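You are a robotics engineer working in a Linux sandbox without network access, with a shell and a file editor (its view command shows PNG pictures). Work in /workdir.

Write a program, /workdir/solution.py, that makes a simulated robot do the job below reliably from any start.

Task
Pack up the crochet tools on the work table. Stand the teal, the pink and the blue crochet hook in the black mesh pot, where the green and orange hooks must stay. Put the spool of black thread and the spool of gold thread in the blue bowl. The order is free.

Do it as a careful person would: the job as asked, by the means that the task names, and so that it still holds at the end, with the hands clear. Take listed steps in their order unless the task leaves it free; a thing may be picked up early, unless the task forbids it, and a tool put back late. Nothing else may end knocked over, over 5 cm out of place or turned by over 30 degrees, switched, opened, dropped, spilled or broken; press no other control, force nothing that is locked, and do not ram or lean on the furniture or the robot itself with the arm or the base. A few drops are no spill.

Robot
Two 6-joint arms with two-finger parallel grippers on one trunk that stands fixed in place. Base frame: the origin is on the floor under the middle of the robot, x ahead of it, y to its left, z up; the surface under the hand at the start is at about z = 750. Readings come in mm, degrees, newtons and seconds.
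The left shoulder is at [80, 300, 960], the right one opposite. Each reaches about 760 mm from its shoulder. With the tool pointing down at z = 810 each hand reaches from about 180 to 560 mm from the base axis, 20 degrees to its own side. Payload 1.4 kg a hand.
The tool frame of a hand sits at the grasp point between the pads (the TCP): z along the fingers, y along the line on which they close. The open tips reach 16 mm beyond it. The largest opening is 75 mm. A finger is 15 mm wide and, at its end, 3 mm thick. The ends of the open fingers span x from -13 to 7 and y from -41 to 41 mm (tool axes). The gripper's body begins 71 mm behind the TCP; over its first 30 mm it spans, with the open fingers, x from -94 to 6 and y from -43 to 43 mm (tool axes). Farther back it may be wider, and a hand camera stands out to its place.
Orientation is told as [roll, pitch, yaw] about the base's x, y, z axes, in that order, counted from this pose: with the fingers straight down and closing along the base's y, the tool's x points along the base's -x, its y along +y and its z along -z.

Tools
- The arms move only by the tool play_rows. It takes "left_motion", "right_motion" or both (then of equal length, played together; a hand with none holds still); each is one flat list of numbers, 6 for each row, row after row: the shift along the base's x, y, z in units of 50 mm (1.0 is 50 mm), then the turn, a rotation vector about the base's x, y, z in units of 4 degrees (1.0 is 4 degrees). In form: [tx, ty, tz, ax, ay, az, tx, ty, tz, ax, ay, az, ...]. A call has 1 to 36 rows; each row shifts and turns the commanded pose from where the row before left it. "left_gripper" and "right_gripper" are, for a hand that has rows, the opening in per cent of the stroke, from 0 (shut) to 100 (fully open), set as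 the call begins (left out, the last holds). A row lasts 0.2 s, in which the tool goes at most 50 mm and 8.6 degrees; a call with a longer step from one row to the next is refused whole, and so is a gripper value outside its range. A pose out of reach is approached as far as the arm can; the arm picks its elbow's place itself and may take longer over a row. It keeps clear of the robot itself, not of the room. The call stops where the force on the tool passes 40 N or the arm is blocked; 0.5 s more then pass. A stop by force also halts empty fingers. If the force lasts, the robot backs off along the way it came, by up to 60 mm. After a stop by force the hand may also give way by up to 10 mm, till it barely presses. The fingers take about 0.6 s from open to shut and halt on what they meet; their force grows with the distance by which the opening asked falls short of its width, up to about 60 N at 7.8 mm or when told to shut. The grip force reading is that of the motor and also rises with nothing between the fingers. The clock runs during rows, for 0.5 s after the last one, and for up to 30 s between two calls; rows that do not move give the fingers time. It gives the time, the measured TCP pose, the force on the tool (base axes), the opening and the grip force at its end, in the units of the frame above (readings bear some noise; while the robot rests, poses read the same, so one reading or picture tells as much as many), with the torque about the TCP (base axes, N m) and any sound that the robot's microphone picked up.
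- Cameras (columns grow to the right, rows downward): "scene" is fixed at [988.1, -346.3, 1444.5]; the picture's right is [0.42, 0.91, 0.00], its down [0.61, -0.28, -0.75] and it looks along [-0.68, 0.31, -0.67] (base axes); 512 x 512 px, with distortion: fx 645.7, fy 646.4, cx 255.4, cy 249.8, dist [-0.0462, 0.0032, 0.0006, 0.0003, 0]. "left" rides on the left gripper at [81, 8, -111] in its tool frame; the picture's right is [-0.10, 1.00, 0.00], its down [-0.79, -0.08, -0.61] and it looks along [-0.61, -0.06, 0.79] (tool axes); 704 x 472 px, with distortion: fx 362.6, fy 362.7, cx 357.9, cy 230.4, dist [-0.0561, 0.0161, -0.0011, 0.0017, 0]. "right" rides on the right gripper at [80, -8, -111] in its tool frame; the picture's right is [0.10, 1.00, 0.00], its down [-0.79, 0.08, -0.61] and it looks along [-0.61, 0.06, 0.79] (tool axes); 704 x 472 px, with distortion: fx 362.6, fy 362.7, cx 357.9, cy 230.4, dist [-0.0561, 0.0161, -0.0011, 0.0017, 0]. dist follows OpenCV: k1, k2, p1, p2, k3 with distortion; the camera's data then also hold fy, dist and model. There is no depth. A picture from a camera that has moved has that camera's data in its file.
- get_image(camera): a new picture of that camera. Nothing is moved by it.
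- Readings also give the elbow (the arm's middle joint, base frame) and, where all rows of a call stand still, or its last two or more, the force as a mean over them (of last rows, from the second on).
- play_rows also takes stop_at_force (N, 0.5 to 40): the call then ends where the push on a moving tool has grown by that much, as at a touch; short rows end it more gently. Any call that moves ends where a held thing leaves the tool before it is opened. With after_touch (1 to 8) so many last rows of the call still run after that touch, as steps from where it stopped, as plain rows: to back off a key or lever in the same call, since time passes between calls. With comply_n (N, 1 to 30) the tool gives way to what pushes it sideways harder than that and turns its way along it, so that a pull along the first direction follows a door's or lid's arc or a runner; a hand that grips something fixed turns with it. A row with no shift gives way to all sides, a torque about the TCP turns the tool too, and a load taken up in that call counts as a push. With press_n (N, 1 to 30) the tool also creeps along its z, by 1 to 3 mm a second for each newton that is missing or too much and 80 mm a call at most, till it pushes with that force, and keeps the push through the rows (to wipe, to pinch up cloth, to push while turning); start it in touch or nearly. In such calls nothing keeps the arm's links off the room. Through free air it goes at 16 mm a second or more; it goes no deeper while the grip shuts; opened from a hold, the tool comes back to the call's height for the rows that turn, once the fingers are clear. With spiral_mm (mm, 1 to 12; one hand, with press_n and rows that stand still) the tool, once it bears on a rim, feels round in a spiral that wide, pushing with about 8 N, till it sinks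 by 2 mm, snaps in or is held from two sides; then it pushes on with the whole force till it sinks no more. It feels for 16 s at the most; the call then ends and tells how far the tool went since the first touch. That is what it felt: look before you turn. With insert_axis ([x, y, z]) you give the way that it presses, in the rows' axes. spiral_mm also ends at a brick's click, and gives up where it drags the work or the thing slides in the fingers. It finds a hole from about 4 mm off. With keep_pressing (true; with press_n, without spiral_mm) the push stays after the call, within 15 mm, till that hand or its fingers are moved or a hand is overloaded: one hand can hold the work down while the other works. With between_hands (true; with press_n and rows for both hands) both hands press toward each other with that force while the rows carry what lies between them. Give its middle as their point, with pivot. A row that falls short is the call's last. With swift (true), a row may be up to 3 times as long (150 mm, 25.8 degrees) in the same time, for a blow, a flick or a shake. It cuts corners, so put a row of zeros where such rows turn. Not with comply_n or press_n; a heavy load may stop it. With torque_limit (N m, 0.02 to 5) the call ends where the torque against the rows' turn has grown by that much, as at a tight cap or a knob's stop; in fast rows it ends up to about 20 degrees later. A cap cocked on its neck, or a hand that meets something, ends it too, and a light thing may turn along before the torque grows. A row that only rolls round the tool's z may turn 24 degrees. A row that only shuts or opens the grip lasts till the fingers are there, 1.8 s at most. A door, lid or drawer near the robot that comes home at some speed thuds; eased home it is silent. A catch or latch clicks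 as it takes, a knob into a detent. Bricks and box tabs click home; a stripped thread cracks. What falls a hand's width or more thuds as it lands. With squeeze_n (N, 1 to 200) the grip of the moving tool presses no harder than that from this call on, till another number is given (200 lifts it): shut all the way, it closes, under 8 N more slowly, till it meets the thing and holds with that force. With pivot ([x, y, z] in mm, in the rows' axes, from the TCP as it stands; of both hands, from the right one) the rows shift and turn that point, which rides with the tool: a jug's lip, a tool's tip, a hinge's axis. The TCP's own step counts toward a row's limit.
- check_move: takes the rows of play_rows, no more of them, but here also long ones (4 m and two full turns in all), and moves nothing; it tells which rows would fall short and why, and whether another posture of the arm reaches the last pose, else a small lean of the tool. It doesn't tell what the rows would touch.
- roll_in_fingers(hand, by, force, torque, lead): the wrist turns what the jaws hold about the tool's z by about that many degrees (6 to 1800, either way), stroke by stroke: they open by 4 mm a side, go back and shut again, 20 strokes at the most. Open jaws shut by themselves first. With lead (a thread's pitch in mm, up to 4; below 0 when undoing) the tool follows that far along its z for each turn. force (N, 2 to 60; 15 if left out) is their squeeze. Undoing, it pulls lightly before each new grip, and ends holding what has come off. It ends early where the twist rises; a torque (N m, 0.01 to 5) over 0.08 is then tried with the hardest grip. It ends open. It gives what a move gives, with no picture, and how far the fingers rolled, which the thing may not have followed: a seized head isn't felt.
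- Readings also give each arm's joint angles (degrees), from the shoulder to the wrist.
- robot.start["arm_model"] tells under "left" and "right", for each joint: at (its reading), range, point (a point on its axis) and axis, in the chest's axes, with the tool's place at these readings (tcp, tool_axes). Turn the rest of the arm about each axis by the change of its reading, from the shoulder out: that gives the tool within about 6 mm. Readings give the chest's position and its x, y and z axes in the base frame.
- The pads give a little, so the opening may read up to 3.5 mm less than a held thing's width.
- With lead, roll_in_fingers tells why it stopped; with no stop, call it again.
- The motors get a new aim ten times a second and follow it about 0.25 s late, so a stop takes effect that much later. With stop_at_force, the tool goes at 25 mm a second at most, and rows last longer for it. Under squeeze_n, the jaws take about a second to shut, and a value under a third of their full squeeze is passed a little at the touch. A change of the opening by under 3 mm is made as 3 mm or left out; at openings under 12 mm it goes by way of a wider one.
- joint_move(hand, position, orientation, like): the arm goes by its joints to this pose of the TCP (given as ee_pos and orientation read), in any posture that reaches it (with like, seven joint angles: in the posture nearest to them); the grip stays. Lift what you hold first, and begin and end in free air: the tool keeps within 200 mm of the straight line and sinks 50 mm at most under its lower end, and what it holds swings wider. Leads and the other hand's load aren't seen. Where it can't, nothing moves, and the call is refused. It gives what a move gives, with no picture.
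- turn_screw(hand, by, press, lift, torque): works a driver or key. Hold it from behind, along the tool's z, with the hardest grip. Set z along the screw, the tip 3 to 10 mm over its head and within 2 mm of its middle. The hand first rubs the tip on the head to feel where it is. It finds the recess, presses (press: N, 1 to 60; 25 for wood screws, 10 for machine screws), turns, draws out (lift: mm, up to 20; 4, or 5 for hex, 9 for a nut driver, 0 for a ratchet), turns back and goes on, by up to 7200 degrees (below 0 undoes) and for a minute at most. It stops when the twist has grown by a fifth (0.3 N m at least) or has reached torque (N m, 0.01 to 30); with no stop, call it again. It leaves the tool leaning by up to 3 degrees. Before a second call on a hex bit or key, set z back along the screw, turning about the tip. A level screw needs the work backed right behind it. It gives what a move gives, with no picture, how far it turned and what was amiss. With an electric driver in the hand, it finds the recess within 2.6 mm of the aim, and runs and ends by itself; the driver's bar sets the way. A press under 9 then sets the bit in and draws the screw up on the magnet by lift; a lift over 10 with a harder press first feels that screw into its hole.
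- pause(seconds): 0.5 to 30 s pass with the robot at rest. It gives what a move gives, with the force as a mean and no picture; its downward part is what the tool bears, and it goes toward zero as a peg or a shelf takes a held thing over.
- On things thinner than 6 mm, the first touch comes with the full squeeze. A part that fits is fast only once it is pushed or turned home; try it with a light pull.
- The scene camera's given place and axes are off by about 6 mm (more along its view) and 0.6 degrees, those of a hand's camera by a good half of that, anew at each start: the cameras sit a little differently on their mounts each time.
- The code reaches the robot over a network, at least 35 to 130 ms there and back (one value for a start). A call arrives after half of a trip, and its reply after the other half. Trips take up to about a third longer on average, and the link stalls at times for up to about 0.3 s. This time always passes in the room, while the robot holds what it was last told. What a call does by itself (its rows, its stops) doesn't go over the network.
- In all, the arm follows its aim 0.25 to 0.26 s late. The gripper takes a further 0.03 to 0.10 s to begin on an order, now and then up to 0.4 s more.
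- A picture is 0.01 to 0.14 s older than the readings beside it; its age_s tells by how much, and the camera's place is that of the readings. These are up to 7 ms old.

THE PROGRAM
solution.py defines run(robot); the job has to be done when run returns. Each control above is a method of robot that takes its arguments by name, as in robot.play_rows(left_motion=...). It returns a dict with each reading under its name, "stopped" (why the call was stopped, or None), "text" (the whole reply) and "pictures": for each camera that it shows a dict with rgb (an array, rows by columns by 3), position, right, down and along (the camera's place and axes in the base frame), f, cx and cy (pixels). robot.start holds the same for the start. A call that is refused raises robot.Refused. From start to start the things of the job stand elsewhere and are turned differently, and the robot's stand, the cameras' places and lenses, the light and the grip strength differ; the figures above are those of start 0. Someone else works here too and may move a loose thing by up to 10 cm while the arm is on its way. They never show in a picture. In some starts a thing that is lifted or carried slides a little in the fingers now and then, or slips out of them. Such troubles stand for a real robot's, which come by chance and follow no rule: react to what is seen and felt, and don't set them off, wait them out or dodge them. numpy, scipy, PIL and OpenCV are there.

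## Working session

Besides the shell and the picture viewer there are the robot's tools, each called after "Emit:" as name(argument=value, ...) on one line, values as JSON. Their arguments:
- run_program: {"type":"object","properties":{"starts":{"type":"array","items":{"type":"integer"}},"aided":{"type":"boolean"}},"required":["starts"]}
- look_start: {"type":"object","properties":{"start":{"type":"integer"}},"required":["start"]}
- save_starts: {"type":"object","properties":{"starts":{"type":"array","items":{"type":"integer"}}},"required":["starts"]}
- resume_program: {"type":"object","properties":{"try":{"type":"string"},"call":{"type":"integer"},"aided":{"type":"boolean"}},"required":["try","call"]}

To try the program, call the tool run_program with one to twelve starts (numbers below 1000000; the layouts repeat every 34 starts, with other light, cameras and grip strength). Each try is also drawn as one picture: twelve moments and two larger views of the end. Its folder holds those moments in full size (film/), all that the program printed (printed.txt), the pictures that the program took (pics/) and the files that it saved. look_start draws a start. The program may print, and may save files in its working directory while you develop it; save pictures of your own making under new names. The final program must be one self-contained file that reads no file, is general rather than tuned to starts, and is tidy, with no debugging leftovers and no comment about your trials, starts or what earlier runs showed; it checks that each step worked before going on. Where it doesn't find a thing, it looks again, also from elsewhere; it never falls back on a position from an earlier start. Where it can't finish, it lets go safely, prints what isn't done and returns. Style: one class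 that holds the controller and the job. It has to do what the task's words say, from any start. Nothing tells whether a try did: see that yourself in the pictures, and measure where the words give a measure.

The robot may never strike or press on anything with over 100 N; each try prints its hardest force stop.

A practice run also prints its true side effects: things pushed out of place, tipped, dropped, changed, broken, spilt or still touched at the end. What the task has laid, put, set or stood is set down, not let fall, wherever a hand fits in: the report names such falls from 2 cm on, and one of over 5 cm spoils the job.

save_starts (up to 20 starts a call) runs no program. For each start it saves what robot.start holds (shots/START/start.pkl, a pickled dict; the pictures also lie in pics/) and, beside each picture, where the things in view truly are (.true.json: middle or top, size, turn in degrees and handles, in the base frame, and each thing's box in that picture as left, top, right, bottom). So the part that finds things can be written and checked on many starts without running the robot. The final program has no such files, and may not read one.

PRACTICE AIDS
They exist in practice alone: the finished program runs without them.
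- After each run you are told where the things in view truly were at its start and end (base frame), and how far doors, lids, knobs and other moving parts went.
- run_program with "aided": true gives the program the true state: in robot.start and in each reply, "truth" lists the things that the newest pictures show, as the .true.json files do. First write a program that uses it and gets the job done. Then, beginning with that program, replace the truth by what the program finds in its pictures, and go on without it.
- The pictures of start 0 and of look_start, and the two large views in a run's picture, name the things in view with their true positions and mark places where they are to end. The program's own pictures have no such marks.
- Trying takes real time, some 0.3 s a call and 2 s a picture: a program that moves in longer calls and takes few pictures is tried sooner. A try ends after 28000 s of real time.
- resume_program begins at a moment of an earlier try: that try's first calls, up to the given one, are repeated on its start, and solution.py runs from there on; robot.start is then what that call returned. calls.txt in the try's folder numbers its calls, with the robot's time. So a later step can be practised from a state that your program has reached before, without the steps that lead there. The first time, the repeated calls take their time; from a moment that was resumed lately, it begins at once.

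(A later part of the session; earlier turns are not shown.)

```bash
cd /workdir; cat src/m_job.py
```

```text
    # ------------------------------------------------------------ what stands where

    def is_packed(self, name):
        ends = self.things.get(name)
        if ends is None:
            return False
        if not is_hook(name):
            return from_axis(ends.mean(0), self.bowl) < BOWL_RADIUS - 12 and ends[:, 2].mean() < BOWL_RIM + 5
        low, high = ends[np.argsort(ends[:, 2])]
        if high[2] < POT_RIM or low[2] > TABLE + 35:
            return False
        return from_axis(np.array([low, meet_plane(low, high - low, self.pot)]), self.pot).max() < POT_RADIUS + 6

    def over_table(self, points):
        within = (np.abs(points - GROUND.mean((0, 1)))[..., :2] < [320, 495]).all(-1)
        return within & (points[..., 2] > TABLE - 2) & (points[..., 2] < TABLE + 160)

    def around_pot(self, points):
        return (from_axis(points, self.pot) < POT_RADIUS + 25) & self.over_table(points)

    def hook_on_table(self, views, name):
        hook = find_hook(views, name, self.over_table, (UP * (TABLE + HOOK_RADIUS[name]), UP))
        return hook if hook and hook.share > 0.2 and hook.score > 0.45 * hook.share else None

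    def vacant(self, points, name):
        """Which points are not taken up by the other spool."""
        others = [segment_distance(points, *self.things[other]) for other in SPOOLS if other != name and other in self.things]
        return np.min([np.full(len(points), np.inf), *others], 0) > 1.4 * SPOOL_RADIUS

    def spool_in_bowl(self, views, name):
        def inside(points):
            return (from_axis(points, self.bowl) < 30) & self.vacant(points, name)

        steep = [view for view in views if unit(view.place - self.bowl)[2] > 0.6]
        return steep and best_of([find_spool(steep, name, BOWL_FLOOR, inside, False),
                                  find_spool(steep, name, BOWL_FLOOR + 2, inside, True)], 0.13)

    def spool_on_table(self, views, name):
        def inside(points):
            near = np.minimum(*(from_axis(points, foot(hand)) for hand in SIDE)) < 830
            return near & (from_axis(points, self.bowl) > BOWL_RADIUS - 10) & self.vacant(points, name)

        standing = best_of([find_spool(views, name, TABLE, inside, False)], 0.27)
        return standing or self.first_views and best_of([find_spool(views, name, TABLE, inside, True, self.first_views)], 0.2)

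    def identify(self, views, name, packed):
        """The best match for a thing; what was packed before has to show clearly to count as being elsewhere."""
        if not is_hook(name):
            return best_of([self.spool_in_bowl(views, name), best_of([self.spool_on_table(views, name)], 0.4 * packed)], 0)
        found = best_of([find_hook(views, name, self.around_pot)], 0.1 if packed or name in POT_HOOKS else 0.3)
        if name in LOOSE_HOOKS and not (packed and best_of([found], 0.3)):
            found = best_of([found, best_of([self.hook_on_table(views, name)], 0.5 if packed else 0.3)], 0)
            if not best_of([found], 0.1 if packed else 0.55):
                found = best_of([found, find_hook(views, name, self.over_table)], 0.25)
        return found

    def take_stock(self, views):
        """Find the vessels and all things in a survey, and map the rest of the clutter."""
        bowl, pot = find_vessel(views, "bowl"), find_vessel(views, "pot")
        if min(bowl.score, pot.score) < 0.25:
            raise Setback("the bowl or the pot is not in sight")
        packed = [name for name in self.things if self.is_packed(name)]
        self.bowl, self.pot, self.things = bowl.centre, pot.centre, {}
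        for name in SPOOLS[::-1] + LOOSE_HOOKS + POT_HOOKS:
            if not self.load or name != self.load.name:
                self.note(name, self.identify(views, name, name in packed))
        self.first_views = self.first_views or views
        shapes = [np.vstack([self.bowl + ring(r, 24) - UP * drop for r, drop in ((58, 0), (54, 25), (36, 46))]),
                  np.vstack([self.pot + ring(43, 24) - UP * drop for drop in (0, 98)])]
        for name, ends in self.things.items():
            radius = HOOK_RADIUS.get(name, SPOOL_RADIUS) + 3
            shapes.append((ends[:, None] + ring(radius, 12) @ frame(ends[1] - ends[0], [0.01, 0, 1])[:, [1, 2, 0]].T).reshape(-1, 3))
        self.heights, self.table = measure_ground(views, shapes)
        self.heights[(from_axis(GROUND, self.bowl) < BOWL_RADIUS - 5) | (from_axis(GROUND, self.pot) < POT_RADIUS)] = 0
        for name, ends in self.things.items():
            self.heights[(thing_distance(GROUND, name, ends) < 6) & (self.heights < 8)] = 0
        self.field = distance_field(self.heights)

    def look_from(self, hand, points, penalty, coming=()):
        plan = cheapest([self.plan_view(hand, points, penalty, coming)], f"the {hand} camera finds no viewpoint")
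        self.travel(hand, self.solve(hand, plan.p, plan.axes), rest=2)
        self.set_opening(hand, STROKE)
        return self.photograph(hand)

    def check_vessel(self, views, name):
        """See that a vessel stands where it is thought to, and align each view that shows it well with it."""
        centre = self.pot if name == "pot" else self.bowl
        fits = [fit_rim([view], name, centre, frame(centre - view.place, [0.01, 0, 1])[:, 1:]) for view in views]
        if not best_of(fits, 0.55):
            raise Setback(f"the {name} is not where it was")
        for view, fit in zip(views, fits):
            if fit.score > 0.35:
                view.place = view.place + centre - fit.centre

    def inspect_bowl(self, hand):
        """Find the spools in the bowl anew."""
        self.visit(OTHER[hand], PARK)
        view = self.look_from(hand, self.bowl + ring(BOWL_RADIUS, 8), lambda sight: 8 * np.abs(sight[:, 2] + 0.85))
        views = [view, self.photograph("scene")]
        self.check_vessel(views, "bowl")
        names = [name for name in SPOOLS[::-1] if self.is_packed(name) or name not in self.things]
        self.things = {name: ends for name, ends in self.things.items() if name not in names}
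        for name in names:
            self.note(name, self.spool_in_bowl(views, name))

    def inspect_pot(self):
        """Find the hooks in the pot anew."""
        points = np.vstack([self.pot + ring(POT_RADIUS, 6), self.pot + 40 * UP, self.pot - 90 * UP])
        views = [self.look_from("right", points, lambda sight: 10 * (1 + sight[:, 2]))]
        first = unit(self.pot - views[0].place)
        views += [self.look_from("left", points, lambda sight: 6 * np.abs(sight @ first - 0.6)), self.photograph("scene")]
        self.check_vessel(views, "pot")
        for name in HOOK_RADIUS:
            if self.is_packed(name) or name not in self.things:
                self.note(name, best_of([find_hook(views, name, self.around_pot)], 0.15))

    def note(self, name, match):
        self.things.pop(name, None)
        if match:
            self.things[name] = match.ends

    # ------------------------------------------------------------ picking up and letting go

    def hover(self, name, plan):
        hand = plan.hand
        self.travel(hand, self.solve(hand, plan.p + UP * (70 if is_hook(name) else 35), plan.axes))
        self.settle(hand, 3.0, 2)

    def look_again(self, view, name):
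        """Correct a thing's place from one close view."""
        expected = self.things[name]
        if not is_hook(name):
            match = best_of([aim_at_spool(view, name, expected)], 0.2)
        elif expected[:, 2].max() > TABLE + 8:
            match = best_of([fit_hook([view], name, expected)], 0.15)
        else:
            match = self.hook_on_table([view], name)
        if not match:
            raise Setback(f"the {name} {kind(name)} is not where it was")
        self.things[name] = match.ends
        for other in LOOSE_HOOKS:
            if other != name and other in self.things and self.things[other][:, 2].max() < TABLE + 8:
                hook = self.hook_on_table([view], other)
                if hook and hook.share > 0.4:
                    self.things[other] = hook.ends

    def approach(self, name, plan, replan):
        """Hover over a thing and look at it; the plan as corrected by that, or None if it has to be made anew."""
        hand, expected = plan.hand, self.things[name]
        self.set_opening(hand, STROKE if is_hook(name) else 60)
        self.hover(name, plan)
        self.look_again(self.photograph(hand), name)
        if np.linalg.norm(self.things[name].mean(0) - expected.mean(0)) > 15:
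            return None
        better = replan()
        if better and (np.linalg.norm(better.p - plan.p) > 15 or np.linalg.norm(to_rotvec(better.axes @ plan.axes.T)) > 10):
            self.hover(name, better)
        return better

    def lower(self, plan):
        """Come down on a pose from above; on the table, till the fingertips rest on the cloth."""
        hand, p, axes = plan.hand, plan.p, plan.axes
        self.glide(hand, p + 12 * UP, axes)
        self.settle(hand, 2.0, 2)
        if not plan.on_table:
            self.glide(hand, p, axes, 6.0)
            self.settle(hand, 2.0, 2)
            return
        for depth in (2, 5, 8, 11):
            before = self.pose(hand)[0][2]
            self.glide(hand, p - depth * UP, axes, 6.0)
            height = self.pose(hand)[0][2]
            if height > before - 1.2 and height < p[2] + 1:
                break

    def check_grip(self):
        if self.width(self.load.hand) < self.load.least:
            raise Setback(f"the {self.load.name} {kind(self.load.name)} is not between the fingers")

    def grasp(self, name, plan, spots=None):
        """Take a thing and lift it; with spots, it is only to be laid down again on one of them."""
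        hand = plan.hand
        self.set_opening(hand, plan.opening)
        self.lower(plan)
        if not is_hook(name):
            self.centre_on_spool(name, plan)
        self.load = Record(hand=hand, name=name, ends=plan.grip, plan=plan, spots=spots, tries=0, least=0.7 if is_hook(name) else 10)
        del self.things[name]
        self.set_opening(hand, 0, 7, squeeze_n=SQUEEZE)
        self.check_grip()
        self.lead[hand] = np.zeros(6)
        self.glide(hand, plan.p + 70 * UP, plan.axes)
        self.check_grip()

    def release(self, opening, retreat):
        hand, name = self.load.hand, self.load.name
        self.things[name] = carry(*self.pose(hand), self.load.ends)
        self.load = None
        p, axes = self.goal_pose(hand)
        self.way_out[hand] = p + retreat, axes
        self.set_opening(hand, opening, 5)
        self.glide(hand, *self.way_out[hand], 8.0)

    def put_down(self, plan):
        """Set the load down on the table."""
        self.travel(plan.hand, self.solve(plan.hand, plan.p + 70 * UP, plan.axes))
        self.check_grip()
        self.lower(plan)
        self.release(plan.opening, 75 * UP)

    # ------------------------------------------------------------ spools

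    def centre_on_spool(self, name, plan):
        """With the open fingers round a spool, see it there and take out what is left of the error."""
        hand, expected = plan.hand, self.things[name]
        match = best_of([aim_at_spool(self.photograph(hand), name, expected)], 0.12)
        if not match:
            raise Setback(f"the {name} spool is not where it was")
        shift = (match.ends - expected).mean(0)
        if match.score > 0.3 and np.linalg.norm(plan.p + shift - self.pose(hand)[0]) > 1.5:
            self.glide(hand, plan.p + shift, plan.axes, 6.0)
            self.settle(hand, 1.2)

    def take_spool(self, name):
        """Take a spool with the hand that suits it best; False if neither can."""
        plans = [plan for hand in SIDE if (plan := self.plan_spool_pick(hand, name))]
        for plan in plans:
            drop = self.plan_spool_drop(plan.hand, name, plan.grip, plan.upright)
            plan.cost += drop.cost / 2 if drop else 30
        plan = min(plans, key=lambda plan: plan.cost, default=None)
        if plan and (better := self.approach(name, plan, lambda: self.plan_spool_pick(plan.hand, name))):
            self.grasp(name, better)
        return bool(plan)

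    def place_spool(self):
        hand, name = self.load.hand, self.load.name
        p, axes = self.pose(hand)
        if match := best_of([aim_at_spool(self.photograph(hand), name, carry(p, axes, self.load.ends), 36.0)], 0.3):
            self.load.ends = (match.ends - p) @ axes
        drop = cheapest([self.plan_spool_drop(hand, name, self.load.ends, self.load.plan.upright)], f"no way into the bowl for the {name} spool")
        self.travel(hand, self.solve(hand, drop.p + 70 * UP, drop.axes))
        self.check_grip()
        self.check_vessel([self.photograph(hand), self.photograph("scene")], "bowl")
        self.lower(drop)
        self.check_grip()
        self.release(36, 70 * UP)
        self.inspect_bowl(hand)
        if not self.is_packed(name):
            raise Setback(f"the {name} spool is not seen in the bowl")

    # ------------------------------------------------------------ hooks

    def take_hook(self, name):
        """Take a hook by its end with the right hand, or else so as to lay it where that can be done; False if neither."""
        styles = self.insertion_styles(name)
        if not styles:
            return False
        plan, spots = self.plan_hook_pick("right", name, styles, END_STUBS), None
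        if not plan or plan.cost > min(styles.values()) + 7:
            free = self.free_spots(name, styles)
            relay = self.plan_relay(name, free)
            if relay and (not plan or relay.cost + 3 < plan.cost):
                plan, spots = relay, free
        if plan and (better := self.approach(name, plan, lambda: self.plan_hook_pick(
                plan.hand, name, {tuple(plan.style[:2]): 0}, MIDDLE_STUBS if spots else END_STUBS, askew=bool(spots)))):
            self.grasp(name, better, spots)
        return bool(plan)

    def measure_grip(self, view):
        """Find how the hook sits between the fingers; gives how far its tip is from where it was thought to be."""
        name, (p, axes) = self.load.name, self.pose("right")
        views = [view, self.photograph("scene")]
        self.check_vessel(views, "pot")
        hook = find_hook(views, name, lambda points: np.linalg.norm(points - p, axis=-1) < 160, (p, axes[:, 1]), 2.5)
        if not hook or hook.share < 0.3 or hook.score < 0.25 * hook.share:
            raise Setback(f"the {name} hook is not seen in the hand")
        grip = (hook.ends - p) @ axes
        before, self.load.ends = self.load.ends, grip[np.argsort(np.linalg.norm(grip, axis=1))]
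        return self.load.ends[1] - before[1]

    def stand_hook(self):
        """Hold the hook over the pot, measure with the left camera how it sits in the fingers, and lower it."""
        name = self.load.name
        for _ in range(4):
            plan = cheapest([self.plan_insertion(name, self.load.ends)], f"no way into the pot for the {name} hook")
            self.travel("right", self.solve("right", plan.p + 135 * plan.up, plan.axes))
            self.settle("right", 2.0)
            self.check_grip()
            p, axes = self.pose("right")
            ends, normal = carry(p, axes, self.load.ends), axes[:, 1]
            points = np.vstack([np.linspace(ends[0] * 0.7 + ends[1] * 0.3, ends[1] - 15 * plan.up, 6), self.pot + ring(POT_RADIUS, 4)])
            coming = [self.solve("right", plan.p + offset, plan.axes) for offset in (65 * plan.up, 0, plan.retreat)]
            error = self.measure_grip(self.look_from(
                "left", points, lambda sight: 8 * (1 - np.abs(sight @ normal)) ** 2 + 10 * np.maximum(sight[:, 2] + 0.45, 0), coming))
            if np.linalg.norm(error) > 8:
                continue
            p = plan.p - axes @ error
            for rise in (108, 75):
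                self.glide("right", p + rise * plan.up, plan.axes)
                self.settle("right", 2.0, 2)
            error = self.measure_grip(self.photograph("left"))
            if np.linalg.norm(np.cross(axes @ error, plan.up)) < 8:
                break
            self.glide("right", p + 145 * plan.up, plan.axes)
        else:
            raise Setback(f"the {name} hook keeps moving in the fingers")
        self.glide("right", p + 12 * plan.up, plan.axes)
        self.settle("right", 2.0, 2)
        self.glide("right", p, plan.axes, 6.0)
        self.check_grip()
        self.release(24, plan.retreat)
        self.inspect_pot()
        if not self.is_packed(name):
            raise Setback(f"the {name} hook is not seen standing in the pot")

    # ------------------------------------------------------------ the job

    def deliver(self):
        """Bring the load to where it belongs; after several failures, back to the table."""
        load = self.load
        load.tries += 1
        self.check_grip()
        if load.spots:
            self.put_down(self.plan_lay(load.hand, load.name, load.plan.grip, load.plan.down, load.spots) or load.plan)
        elif load.tries > 3:
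            self.put_down(load.plan)
        elif is_hook(load.name):
            self.stand_hook()
        else:
            self.place_spool()

    def pending(self):
        return [name for name in self.tries if not self.is_packed(name) and self.tries[name] < MOST_TRIES]

    def pack(self):
        """Pack all that is in sight and within reach, then check the bowl and the pot."""
        postponed = set()
        while True:
            if self.load:
                self.deliver()
            self.park()
            names = [name for name in self.pending() if name in self.things and name not in postponed]
            if not names:
                break
            name = min(names, key=lambda name: self.tries[name] // 2)
            self.tries[name] += 1
            if not (self.take_hook if is_hook(name) else self.take_spool)(name):
                postponed.add(name)
        if not postponed:
            self.inspect_bowl("right")
            self.inspect_pot()
        for name in self.pending():
            self.tries[name] += 2
        if self.pending():
            raise Setback("not yet in its place: " + ", ".join(f"the {name} {kind(name)}" for name in self.pending()))

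    def recover(self):
        """Bring both hands clear by the way they came, keeping hold of what is still held."""
        if self.load:
            hand = self.load.hand
            self.play(hand, [self.command[hand]] * 5)
            if self.width(hand) < self.load.least:
                opening, self.load = self.load.plan.opening, None
                self.set_opening(hand, opening)
        for hand in SIDE:
            if self.way_out[hand]:
                self.lead[hand] = np.zeros(6)
                self.glide(hand, *self.way_out[hand])
            self.visit(hand, PARK)
            self.resynchronise(hand)

    def work(self):
        """Survey and pack till all is done; after a setback, start over from what a new survey shows."""
        for attempt in range(MOST_SURVEYS):
            try:
                if attempt:
                    self.recover()
                views = self.survey(SURVEY_SHIFTS[attempt % len(SURVEY_SHIFTS)])
                if not self.own_view:
                    self.calibrate(views)
                self.take_stock(views)
                self.pack()
                break
            except (Setback, ValueError) as setback:
                print(f"Looking again, because {setback}.")
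        self.finish()

    def finish(self):
        try:
            if self.load:
                self.recover()
            if self.load:
                self.put_down(self.load.plan)
            self.park()
        except Setback as setback:
            print(f"The hands could not be brought clear: {setback}.")
        left = [f"the {name} {kind(name)}" for name in SPOOLS + LOOSE_HOOKS + POT_HOOKS if not self.is_packed(name)]
        print(f"Not done, or not seen in its place: {', '.join(left)}." if left else "All is packed.")
```

```bash
cd /workdir; cat src/l_plan.py src/e_room.py
```

```text
    # ------------------------------------------------------------ planning

    def distance(self, points, skip=()):
        """Distance from points to everything that stands on the table, but for the named things."""
        parts = [np.full(points.shape[:-1], 200.0)]
        if self.field is not None:
            parts.append(on_grid(self.field, points))
        if self.bowl is not None and "bowl" not in skip:
            parts.append(wall_distance(points, self.bowl, BOWL_WALL) - 2.5)
        if self.pot is not None and "pot" not in skip:
            parts.append(wall_distance(points, self.pot, POT_WALL) - 1.5)
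        parts += [thing_distance(points, name, ends) for name, ends in self.things.items() if name not in skip]
        return np.min(parts, 0)

    def arm_balls(self, hand, q):
        """The larger balls of an arm's shape."""
        balls, radii = robot_balls(hand, *self.skeleton(hand, q), self.width(hand))
        return balls[..., radii > 6, :], radii[radii > 6]

    def arm_gap(self, hand, balls, radii, other_angles):
        """By how much balls that move with one arm stay beyond the distance that is kept from the other."""
        coarse = (radii > 11) | (np.arange(len(radii)) % 6 == 0)
        balls, radii = balls[..., coarse, :], radii[coarse]
        return np.min([(np.linalg.norm(balls - centre, axis=-1) - radii).min(-1) - radius
                       for centre, radius in zip(*self.arm_balls(OTHER[hand], other_angles)) if radius > 8], 0) - 42

    def clearance(self, hand, q, opening, load=None, skip=()):
        """The least gap between an arm, with the load that it holds, and the room or the other arm."""
        joints, tool = self.skeleton(hand, q)
        balls, radii = robot_balls(hand, joints, tool, opening)
        allowance = np.where(radii < 8, 12.0, 0)
        if load and load.hand == hand:
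            held, held_radii = thing_balls(load.name, carry(joints[..., 4, :], tool, load.ends))
            balls, radii = np.concatenate([balls, held], -2), np.append(radii, held_radii)
            allowance = np.append(allowance, np.full(len(held_radii), 12.0))
        above = balls[..., 2] - radii - TABLE
        room = np.minimum(self.distance(balls, skip) - radii, above * np.where(radii == CAMERA_RADIUS, 3, 1) + allowance).min(-1)
        return np.minimum(room, self.arm_gap(hand, balls, radii, self.joints(OTHER[hand])))

    def rate(self, hand, p, axes, penalty, stages, skip=(), keep=1):
        """Costs of tool poses: their penalty plus their closeness to obstacles and to joint limits.

        Each stage is an offset from the pose and an opening with which the hand has to be clear there.
        Poses that cannot be among the keep cheapest are left at infinity, like those that are not possible.
        """
        stages = [(np.broadcast_to(offset, p.shape), np.broadcast_to(opening, len(p))) for offset, opening in stages]
        costs = np.full(len(p), np.inf)
        rows = np.flatnonzero(penalty < 40)
        rows = rows[joint_margin(self.solve(hand, p[rows], axes[rows])) > 0]
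        angles = np.array([self.solve(hand, p[rows] + offset[rows], axes[rows]) for offset, _ in stages])
        margin = joint_margin(angles).min(0)
        bound = penalty[rows] + 5 * np.exp(-np.maximum(margin, 0) / 6)
        order = [i for i in np.argsort(bound) if margin[i] > 0.7][:6000]
        for first in range(0, len(order), 250):
            batch = order[first:first + 250]
            if (costs < bound[batch[0]]).sum() >= keep:
                break
            room = np.min([self.clearance(hand, q[batch], opening[rows[batch]], skip=skip)
                           for q, (_, opening) in zip(angles, stages)], 0)
            costs[rows[batch]] = np.where(room > -2, bound[batch] + 12 * np.exp(-np.maximum(room, -2) / 5), np.inf)
        return costs

    def choose(self, hand, p, axes, penalty, stages, skip=(), **details):
        """The cheapest of the poses, with its row of each of the details; None if none is possible."""
        costs = self.rate(hand, p, axes, penalty, stages, skip)
        if not np.isfinite(costs).any():
            return None
        i = costs.argmin()
        return Record(hand=hand, p=p[i], axes=axes[i], cost=costs[i], **{key: values[i] for key, values in details.items()})

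    def plan_view(self, hand, points, penalty, coming):
        """A viewpoint that shows the points past both arms and is clear of the other arm's coming joint angles.

        The penalty is a function that rates the lines of sight.
        """
        heading, pitch, bank, distance, aim = combinations(
            range(-120, 121, 15), range(-10, 71, 10), range(-45, 46, 15), (200, 260, 330, 400, 480, 560),
            [(-x, y, 1) for x in (0.3, 0.55, 0.85) for y in (0, -0.45, 0.45)])
        axes = attitude(heading, pitch, bank)
        sight = unit(np.einsum("nij,nj->ni", axes, aim))
        cameras = points.mean(0) - sight * distance[:, None]
        p = cameras - axes @ self.seat[hand]
        keep = (joint_margin(self.solve(hand, p, axes)) > 7) & (p[:, 2] > TABLE + 90)
        p, axes, sight, cameras, distance, aim = (values[keep] for values in (p, axes, sight, cameras, distance, aim))
        own = self.own_view[hand]
        shown = seen_at(own, project(own, (points - cameras[:, None]) @ axes))
        lines = points - cameras[:, None]
        for centre, radius in zip(*self.arm_balls(OTHER[hand], self.joints(OTHER[hand]))):
            t = np.clip(((centre - cameras)[:, None] * lines).sum(-1) / (lines ** 2).sum(-1), 0, 1)
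            shown &= np.linalg.norm(cameras[:, None] + t[..., None] * lines - centre, axis=-1) > radius + 6
        penalty = (penalty(sight) + distance / 150 + np.abs(aim[:, 1]) + 12 * (1 - shown.mean(1))
                   + 4 * ramp(p[:, 2], TABLE + 170, TABLE + 90))
        for q in coming:
            penalty += 45 * ramp(self.arm_gap(hand, *self.arm_balls(hand, self.solve(hand, p, axes)), q), 8, 0)
        return self.choose(hand, p, axes, penalty, [(0, STROKE), (-20 * UP, STROKE)])

    def plan_spool_pick(self, hand, name):
        ends = self.things[name][np.argsort(self.things[name][:, 2])]
        axis, middle = unit(ends[1] - ends[0]), ends.mean(0)
        bearing = np.degrees(np.arctan2(*(middle - foot(hand))[1::-1]))
        upright = abs(axis[2]) > 0.7
        pinches = [(-9, -8), (-12, 0), (-10, 6), (-5, 5), *((x, z) for x in (-9, -5, -1) for z in (9, 11.5, 13.5))] if upright else [(-2, 8), (0, 11)]
        heading, pitch, roll, pinch, opening = combinations(
            bearing + np.array([0, 3, -3, 7, -7, 13, -13, 20, -20, 30, -30, 45, -45, 60, -60, 75, -75, 90, -90]),
            (0, 15, 30, 40, 47, 53, 57, 61, *range(64, 87, 2)), range(-48, 49, 8), pinches, (46, 34))
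        axes = attitude(heading, pitch, 0 * pitch, roll)
        point = ends[1] if upright else middle
        p = point - np.einsum("nij,nj->ni", axes, np.insert(pinch, 1, 0, axis=1))
        grip = (ends - p[:, None]) @ axes
        skew = np.degrees(np.arcsin(np.abs(axes[:, :, 1] @ axis)))
        overlap = pad_overlap(grip + 0.7 * SPOOL_RADIUS * np.tan(np.radians(skew))[:, None, None] * unit(grip[:, :1] - grip[:, 1:]))
        penalty = 20 * np.exp(-overlap / 3.5) + skew / 5 + np.abs(pitch - 35) / 40 + np.abs(heading - bearing) / 90 + (46 - opening) / 20
        return self.choose(hand, p, axes, penalty, [(0, opening), (0, 22), (30 * UP, opening), (65 * UP, 22)], [name],
                           opening=opening, grip=grip, upright=np.full(len(p), upright), on_table=np.zeros(len(p), bool))

    def plan_spool_drop(self, hand, name, grip, upright):
        """Where to set a spool down in the bowl, as nearly upright or lying as it was picked up."""
        spots = np.vstack([np.zeros((1, 3)), ring(9, 6), ring(14, 12), ring(19, 12), ring(25, 12)])
        bearing = np.degrees(np.arctan2(*(self.bowl - foot(hand))[1::-1]))
        axis = unit(grip[1] - grip[0])
        skew = np.degrees(np.arctan(axis[1] * axis[0] / (axis[0] ** 2 + 0.05)))
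        spot, heading, pitch, roll = combinations(spots, bearing + np.arange(-90, 91, 15), range(0, 82, 3), (0, -skew))
        axes = attitude(heading, pitch, 0 * pitch, roll)
        rims = (grip[:, None] + ring(SPOOL_RADIUS, 8) @ frame(axis, [0, 1, 0])[:, [1, 2, 0]].T).reshape(-1, 3)
        p = self.bowl + spot - axes @ grip.mean(0)
        points = carry(p, axes, rims)
        floor = TABLE + 2.5 + np.interp(from_axis(points, self.bowl), *BOWL_WALL.T)
        p = p + UP * ((floor - points[..., 2]).max(1) + 1)[:, None]
        ends = carry(p, axes, grip)
        tilt = np.abs(np.degrees(np.arcsin(np.clip(np.abs(axes[:, 2] @ axis), 0, 1))) - 90 * upright)
        balls, radii = thing_balls(name, ends)
        gap = np.min([(self.distance(balls + UP * lift, [name, "bowl"]) - radii).min(1) for lift in (0, 30)], 0)
        waiting = sum(not self.is_packed(other) for other in SPOOLS if other != name)
        penalty = (tilt / 3 + np.abs(from_axis(spot, 0) - 13 * waiting) / 6 + 12 * np.exp(-np.maximum(gap, -20) / 3)
                   + np.abs(heading - bearing) / 90)
        return self.choose(hand, p, axes, penalty, [(0, 22), (0, 36), (35 * UP, 36), (70 * UP, 22)], [name],
                           ends=ends, on_table=np.zeros(len(p), bool))

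    def plan_hook_pick(self, hand, name, styles, stubs, askew=False):
        """A grip on a hook; styles maps a side and lean of the fingers (see hook_grips) to its penalty."""
        ends, radius = self.things[name], HOOK_RADIUS[name]
        flat = ends[:, 2].max() < TABLE + 8
        jaws = [(28, 0), (19, 0), (13, 0)] + [(opening, s * (opening / 2 - radius - gap)) for opening, gap in ((19, 4), (13, 2)) for s in (1, -1)]
        end, stub, style, jaw, depth, spin, skew = combinations(
            (0, 1), stubs, [(*style, cost) for style, cost in styles.items()], jaws if flat else jaws[:2], (0,) if flat else (1, 6),
            ((0, 8, -8, 16, -16) if askew else (0,)) if flat else range(-45, 46, 15), (0, 15, -15, 30, -30) if askew else (0,))
        grip, down = hook_grips(name, stub, style[:, 0], style[:, 1], depth)
        along = unit(ends[1] - ends[0]) * (1 - 2 * end[:, None])
        pinch = ends[end.astype(int)] + stub[:, None] * along
        axes = turn(2, skew) @ frame(along, -UP) @ turn(0, spin) @ np.swapaxes(frame(grip[:, 1] - grip[:, 0], down), 1, 2)
        p = pinch - np.einsum("nij,nj->ni", axes, grip[:, 0] + stub[:, None] * unit(grip[:, 1] - grip[:, 0])) + jaw[:, 1:] * axes[:, :, 1]
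        tips = carry(p, axes, np.insert(PAD[:3], 1, 0, axis=1))[..., 2].min(1)
        p = p + UP * np.maximum(TABLE - tips, 0)[:, None]
        penalty = (style[:, 2] + np.abs(stub - stubs[0]) / (0.8 * stubs[0]) + (28 - jaw[:, 0]) / 8 + np.abs(jaw[:, 1]) / 2
                   + np.abs(spin) / (3 if flat else 15) + np.abs(skew) / 4 + (depth == 1))
        opening = jaw[:, 0]
        return self.choose(hand, p, axes, penalty, [(0, opening), (0, opening / 2 + radius), (0, 2 * radius), (30 * UP, opening), (70 * UP, STROKE)],
                           [name], opening=opening, grip=grip, down=down, style=style, on_table=tips < TABLE + 1)

    def plan_insertion(self, name, grip):
        """The freest way for the right hand to stand a hook on the floor of the pot."""
        disc = np.vstack([np.zeros((1, 3)), ring(10, 6), ring(18, 12), ring(25, 16), ring(30, 20)]) + self.pot
        tip, mouth = combinations(disc + UP * (POT_FLOOR + 3 - POT_RIM), disc)
        up = unit(mouth - tip)
        line = tip[:, None] + np.arange(0, 160, 5.0)[:, None] * up[:, None]
        wall = np.where(line[..., 2] < POT_RIM + 8, POT_RADIUS - 3 - from_axis(line, self.pot), 50)
        gap = np.minimum(self.distance(line, [name, "pot"]), wall + 1).min(1) - HOOK_RADIUS[name]
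        lean = np.degrees(np.arccos(up[:, 2]))
        line_cost = 12 * np.exp(-np.maximum(gap, -20) / 4) + np.abs(lean - 15) / 15
        index, spin = combinations(np.argsort(line_cost)[:300], range(0, 360, 15))
        index = index.astype(int)
        axes = frame(-up[index], [1.0, 0, 0]) @ turn(0, spin) @ frame(grip[1] - grip[0], [0, 1.0, 0]).T
        p, up = tip[index] - axes @ grip[1], up[index]
        retreat = 45 * unit(0.5 * UP - axes[:, :, 2])
        toward_hand = -(unit(axes[:, :2, 2]) * up[:, :2]).sum(1)
        stages = [(0, 24), (retreat / 2, 24), (retreat, 24)] + [(up * rise, 5) for rise in (25, 55, 135)]
        return self.choose("right", p, axes, line_cost[index] + 8 * np.maximum(toward_hand + 0.1, 0), stages, [name],
                           up=up, retreat=retreat, gap=gap[index])

    def insertion_styles(self, name):
        """The styles of grip from which the right hand can stand a hook in the pot, with their costs."""
        plans = {style: self.plan_insertion(name, hook_grips(name, np.array(float(END_STUBS[0])), *np.array(style, float), 0)[0])
                 for style in HOOK_STYLES}
        return {style: HOOK_STYLES[style] + plan.cost for style, plan in plans.items() if plan}

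    def free_spots(self, name, styles):
        """Places on the bare table for a hook, with the cost of the right hand's grip on it there."""
        x, y, angle = combinations(np.arange(330, 640, 15), np.arange(-330, 200, 15), range(0, 180, 15))
        along = turn(2, angle)[:, :, 0]
        ends = np.column_stack([x, y, 0 * x + TABLE + HOOK_RADIUS[name]])[:, None] + np.array([[-0.5], [0.5]]) * HOOK_LENGTH * along[:, None]
        points = thing_balls(name, ends)[0][:, [0, 2, 4, 6, 8, 10, 12, 14, 16, 19]]
        room = np.minimum(self.distance(points, [name]), on_grid(GROUND_STEP * ndimage.distance_transform_edt(self.table), points) - 10).min(1)
        ends, crowding = ends[room > 12], 20 * np.exp(-room[room > 12] / 10)
        ends, crowding = np.vstack([ends, ends[:, ::-1]]), np.tile(crowding, 2)
        costs = np.full(len(ends), np.inf)
        for style, cost in styles.items():
            grip, down = hook_grips(name, np.array(float(END_STUBS[0])), *np.array(style, float), 0)
            axes = frame(ends[:, 1] - ends[:, 0], -UP) @ frame(grip[1] - grip[0], down).T
            costs = np.minimum(costs, self.rate("right", ends[:, 0] - axes @ grip[0], axes, crowding + cost,
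                                                [(0, 28), (70 * UP, STROKE)], [name], keep=700))
        return ends[np.isfinite(costs)], costs[np.isfinite(costs)]

    def plan_lay(self, hand, name, grip, down, spots):
        """Where a hand can lay its hook down on one of the free spots."""
        if not len(spots[0]):
            return None
        ends, costs = np.vstack([spots[0], spots[0][:, ::-1]]), np.tile(spots[1], 2)
        axes = frame(ends[:, 1] - ends[:, 0], -UP) @ frame(grip[1] - grip[0], down).T
        p = ends[:, 0] - axes @ grip[0]
        p = p + UP * np.maximum(TABLE - carry(p, axes, np.insert(PAD[:3], 1, 0, axis=1))[..., 2].min(1), 0)[:, None]
        return self.choose(hand, p, axes, costs, [(0, 20), (70 * UP, 20)], [name],
                           ends=ends, opening=np.full(len(p), 20), on_table=np.ones(len(p), bool))

    def plan_relay(self, name, spots):
        """A grip with which a hand can move a hook to one of the free spots."""
        plans = []
        for hand in SIDE:
            for style, penalty in HOOK_STYLES.items():
                plan = self.plan_hook_pick(hand, name, {style: penalty}, MIDDLE_STUBS, askew=True)
                lay = plan and self.plan_lay(hand, name, plan.grip, plan.down, spots)
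                if lay:
                    plan.cost += lay.cost
                    plans.append(plan)
        return min(plans, key=lambda plan: plan.cost, default=None)

# ---------------------------------------------------------------- shapes and distances

# Balls (x, y, z, radius) that fill a finger, measured from its pad, and the rest of the left hand.
CAMERA_RADIUS = 14.5
FINGER_BALLS = np.array([(x, r, z, r) for z, first, last, count, r in [
    (14.5, -4, 5.5, 3, 1.5), (9, -14, 5, 4, 2.2), (1, -21, 4, 4, 3.2), (-9, -29, 2.5, 5, 4.7),
    (-21, -42, 0.5, 5, 6.7), (-35, -62, -2, 5, 9), (-52, -82, -5, 5, 12)] for x in np.linspace(first, last, count)])
HAND_BALLS = np.array([(x, y, -80, 20) for x in (-76, -44, -12) for y in (-32, 0, 32)]
                      + [(-44, 0, -115, 32), (-44, 0, -145, 34), (86, 8, -124, CAMERA_RADIUS)]
                      + [(x, 0, -124, 10) for x in (0, 20, 40, 60)], float)
LINK_BALLS = [(0, 0.5, 45), (0, 1, 50), (1, 0.25, 42), (1, 0.5, 42), (1, 0.75, 42), (1, 1, 42), (2, 1, 50)]
PAD = np.array([(7, 16), (-5, 16), (-13, 11), (-30, -12), (7, -12)], float)

# Radius and height of the middle of each vessel's wall.
BOWL_WALL = np.array([(0, 2), (26, 2), (38, 12), (47, 27), (53, 44)], float)
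POT_WALL = np.array([(0, 2.5), (38.5, 2.5), (38.5, 96.5)])
FIELD_STEP = 4.0


def is_hook(name):
    return name in HOOK_RADIUS


def combinations(*options):
    """Every combination of the options, one array for each."""
    return [np.asarray(values, float)[index.ravel()] for values, index in zip(options, np.indices([len(o) for o in options]))]


def frame(first, second):
    """Right-handed axes: along the first direction, then toward the second."""
    first, second = np.broadcast_arrays(unit(first), second)
    third = unit(np.cross(first, second))
    return np.stack([first, np.cross(third, first), third], -1)


def carry(p, axes, points):
    """Points of the tool frame in the base frame."""
    return p[..., None, :] + points @ np.swapaxes(axes, -1, -2)


def robot_balls(hand, joints, tool, opening):
    gap = np.multiply.outer(np.broadcast_to(opening, joints.shape[:-2]) / 2, [0, 1, 0])[..., None, :]
    parts = [carry(joints[..., 4, :], tool, (FINGER_BALLS[:, :3] + gap) * [1, s, 1]) for s in (1, -1)]
    parts.append(carry(joints[..., 4, :], tool, HAND_BALLS[:, :3] * [1, SIDE[hand], 1]))
    parts += [(1 - t) * joints[..., i:i + 1, :] + t * joints[..., i + 1:i + 2, :] for i, t, _ in LINK_BALLS]
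    radii = np.concatenate([FINGER_BALLS[:, 3], FINGER_BALLS[:, 3], HAND_BALLS[:, 3], [r for _, _, r in LINK_BALLS]])
    return np.concatenate(parts, -2), radii


def thing_balls(name, ends):
    radius, count = (HOOK_RADIUS[name] + 0.5, 20) if is_hook(name) else (SPOOL_RADIUS + 1, 5)
    inset = 0 if is_hook(name) else 0.16
    t = np.linspace(inset, 1 - inset, count)[:, None]
    return (1 - t) * ends[..., :1, :] + t * ends[..., 1:, :], np.full(count, radius)


def segment_distance(points, a, b):
    t = np.clip((points - a) @ (b - a) / ((b - a) @ (b - a)), 0, 1)
    return np.linalg.norm(points - a - t[..., None] * (b - a), axis=-1)


def from_axis(points, centre):
    return np.linalg.norm((points - centre)[..., :2], axis=-1)


def wall_distance(points, centre, wall):
    section = np.stack([from_axis(points, centre), points[..., 2] - TABLE], -1)
    return np.min([segment_distance(section, a, b) for a, b in zip(wall, wall[1:])], 0)


def thing_distance(points, name, ends):
    if is_hook(name):
        return segment_distance(points, *ends) - HOOK_RADIUS[name] - 0.5
    axis, offset = unit(ends[1] - ends[0]), points - ends.mean(0)
    along = offset @ axis
    beyond = np.stack([np.abs(along) - SPOOL_LENGTH / 2, np.linalg.norm(np.cross(offset, axis), axis=-1) - SPOOL_RADIUS])
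    return np.linalg.norm(np.maximum(beyond, 0), axis=0) + np.minimum(beyond.max(0), 0)


def distance_field(heights):
    """Distance to the clutter for every cell of the ground grid, at every FIELD_STEP above the table."""
    levels = np.arange(0, 200, FIELD_STEP, dtype=np.float32)
    field = np.full(heights.shape + levels.shape, 200.0 ** 2, np.float32)
    for top in np.unique(heights[heights > 0]):
        apart = GROUND_STEP * cv2.distanceTransform((heights < top).astype(np.uint8), cv2.DIST_L2, cv2.DIST_MASK_PRECISE)
        np.minimum(field, apart[..., None] ** 2 + np.maximum(levels - np.float32(top), 0) ** 2, out=field)
    return np.sqrt(field)


def on_grid(values, points):
    """A ground map's or the distance field's values at points."""
    index = (points - GROUND[0, 0]) / [GROUND_STEP, GROUND_STEP, FIELD_STEP]
    return ndimage.map_coordinates(values, np.moveaxis(index, -1, 0)[:values.ndim], order=1, mode="nearest")


def pad_overlap(ends):
    """How long a stretch of a thing's axis, given in the tool frame, lies well inside the pads."""
    points = (ends[..., :1, :] + np.linspace(0.02, 0.98, 25)[:, None] * np.diff(ends, axis=-2))[..., ::2]
    inward = unit(np.roll(PAD, -1, 0) - PAD) @ [[0, 1], [-1, 0]]
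    inset = ((points[..., None, :] - PAD) * inward).sum(-1).min(-1)
    return ramp(inset, 0, 5).mean(-1) * np.linalg.norm(ends[..., 1, :] - ends[..., 0, :], axis=-1)


def hook_grips(name, stub, side, lean, depth):
    """A hook's ends in the tool frame, the short one first, and the direction across it toward the fingertips.

    The long end points to the camera's side (1) or away from it (-1), and the fingers lean toward it.
    """
    cosine, sine = np.cos(np.radians(lean)), np.sin(np.radians(lean))
    along, down = np.stack([side * cosine, 0 * sine, sine], -1), np.stack([-side * sine, 0 * sine, cosine], -1)
    corners = np.insert(PAD[:3], 1, 0, axis=1)
    reach = down @ corners.T
    weights = np.exp((reach - reach.max(-1, keepdims=True)) / 2)
    tip = weights @ corners / weights.sum(-1, keepdims=True)
    pinch = tip + down * (reach.max(-1) - (tip * down).sum(-1) - HOOK_RADIUS[name] - depth)[..., None]
    return pinch[..., None, :] + np.stack([-stub, HOOK_LENGTH - stub], -1)[..., None] * along[..., None, :], down
```

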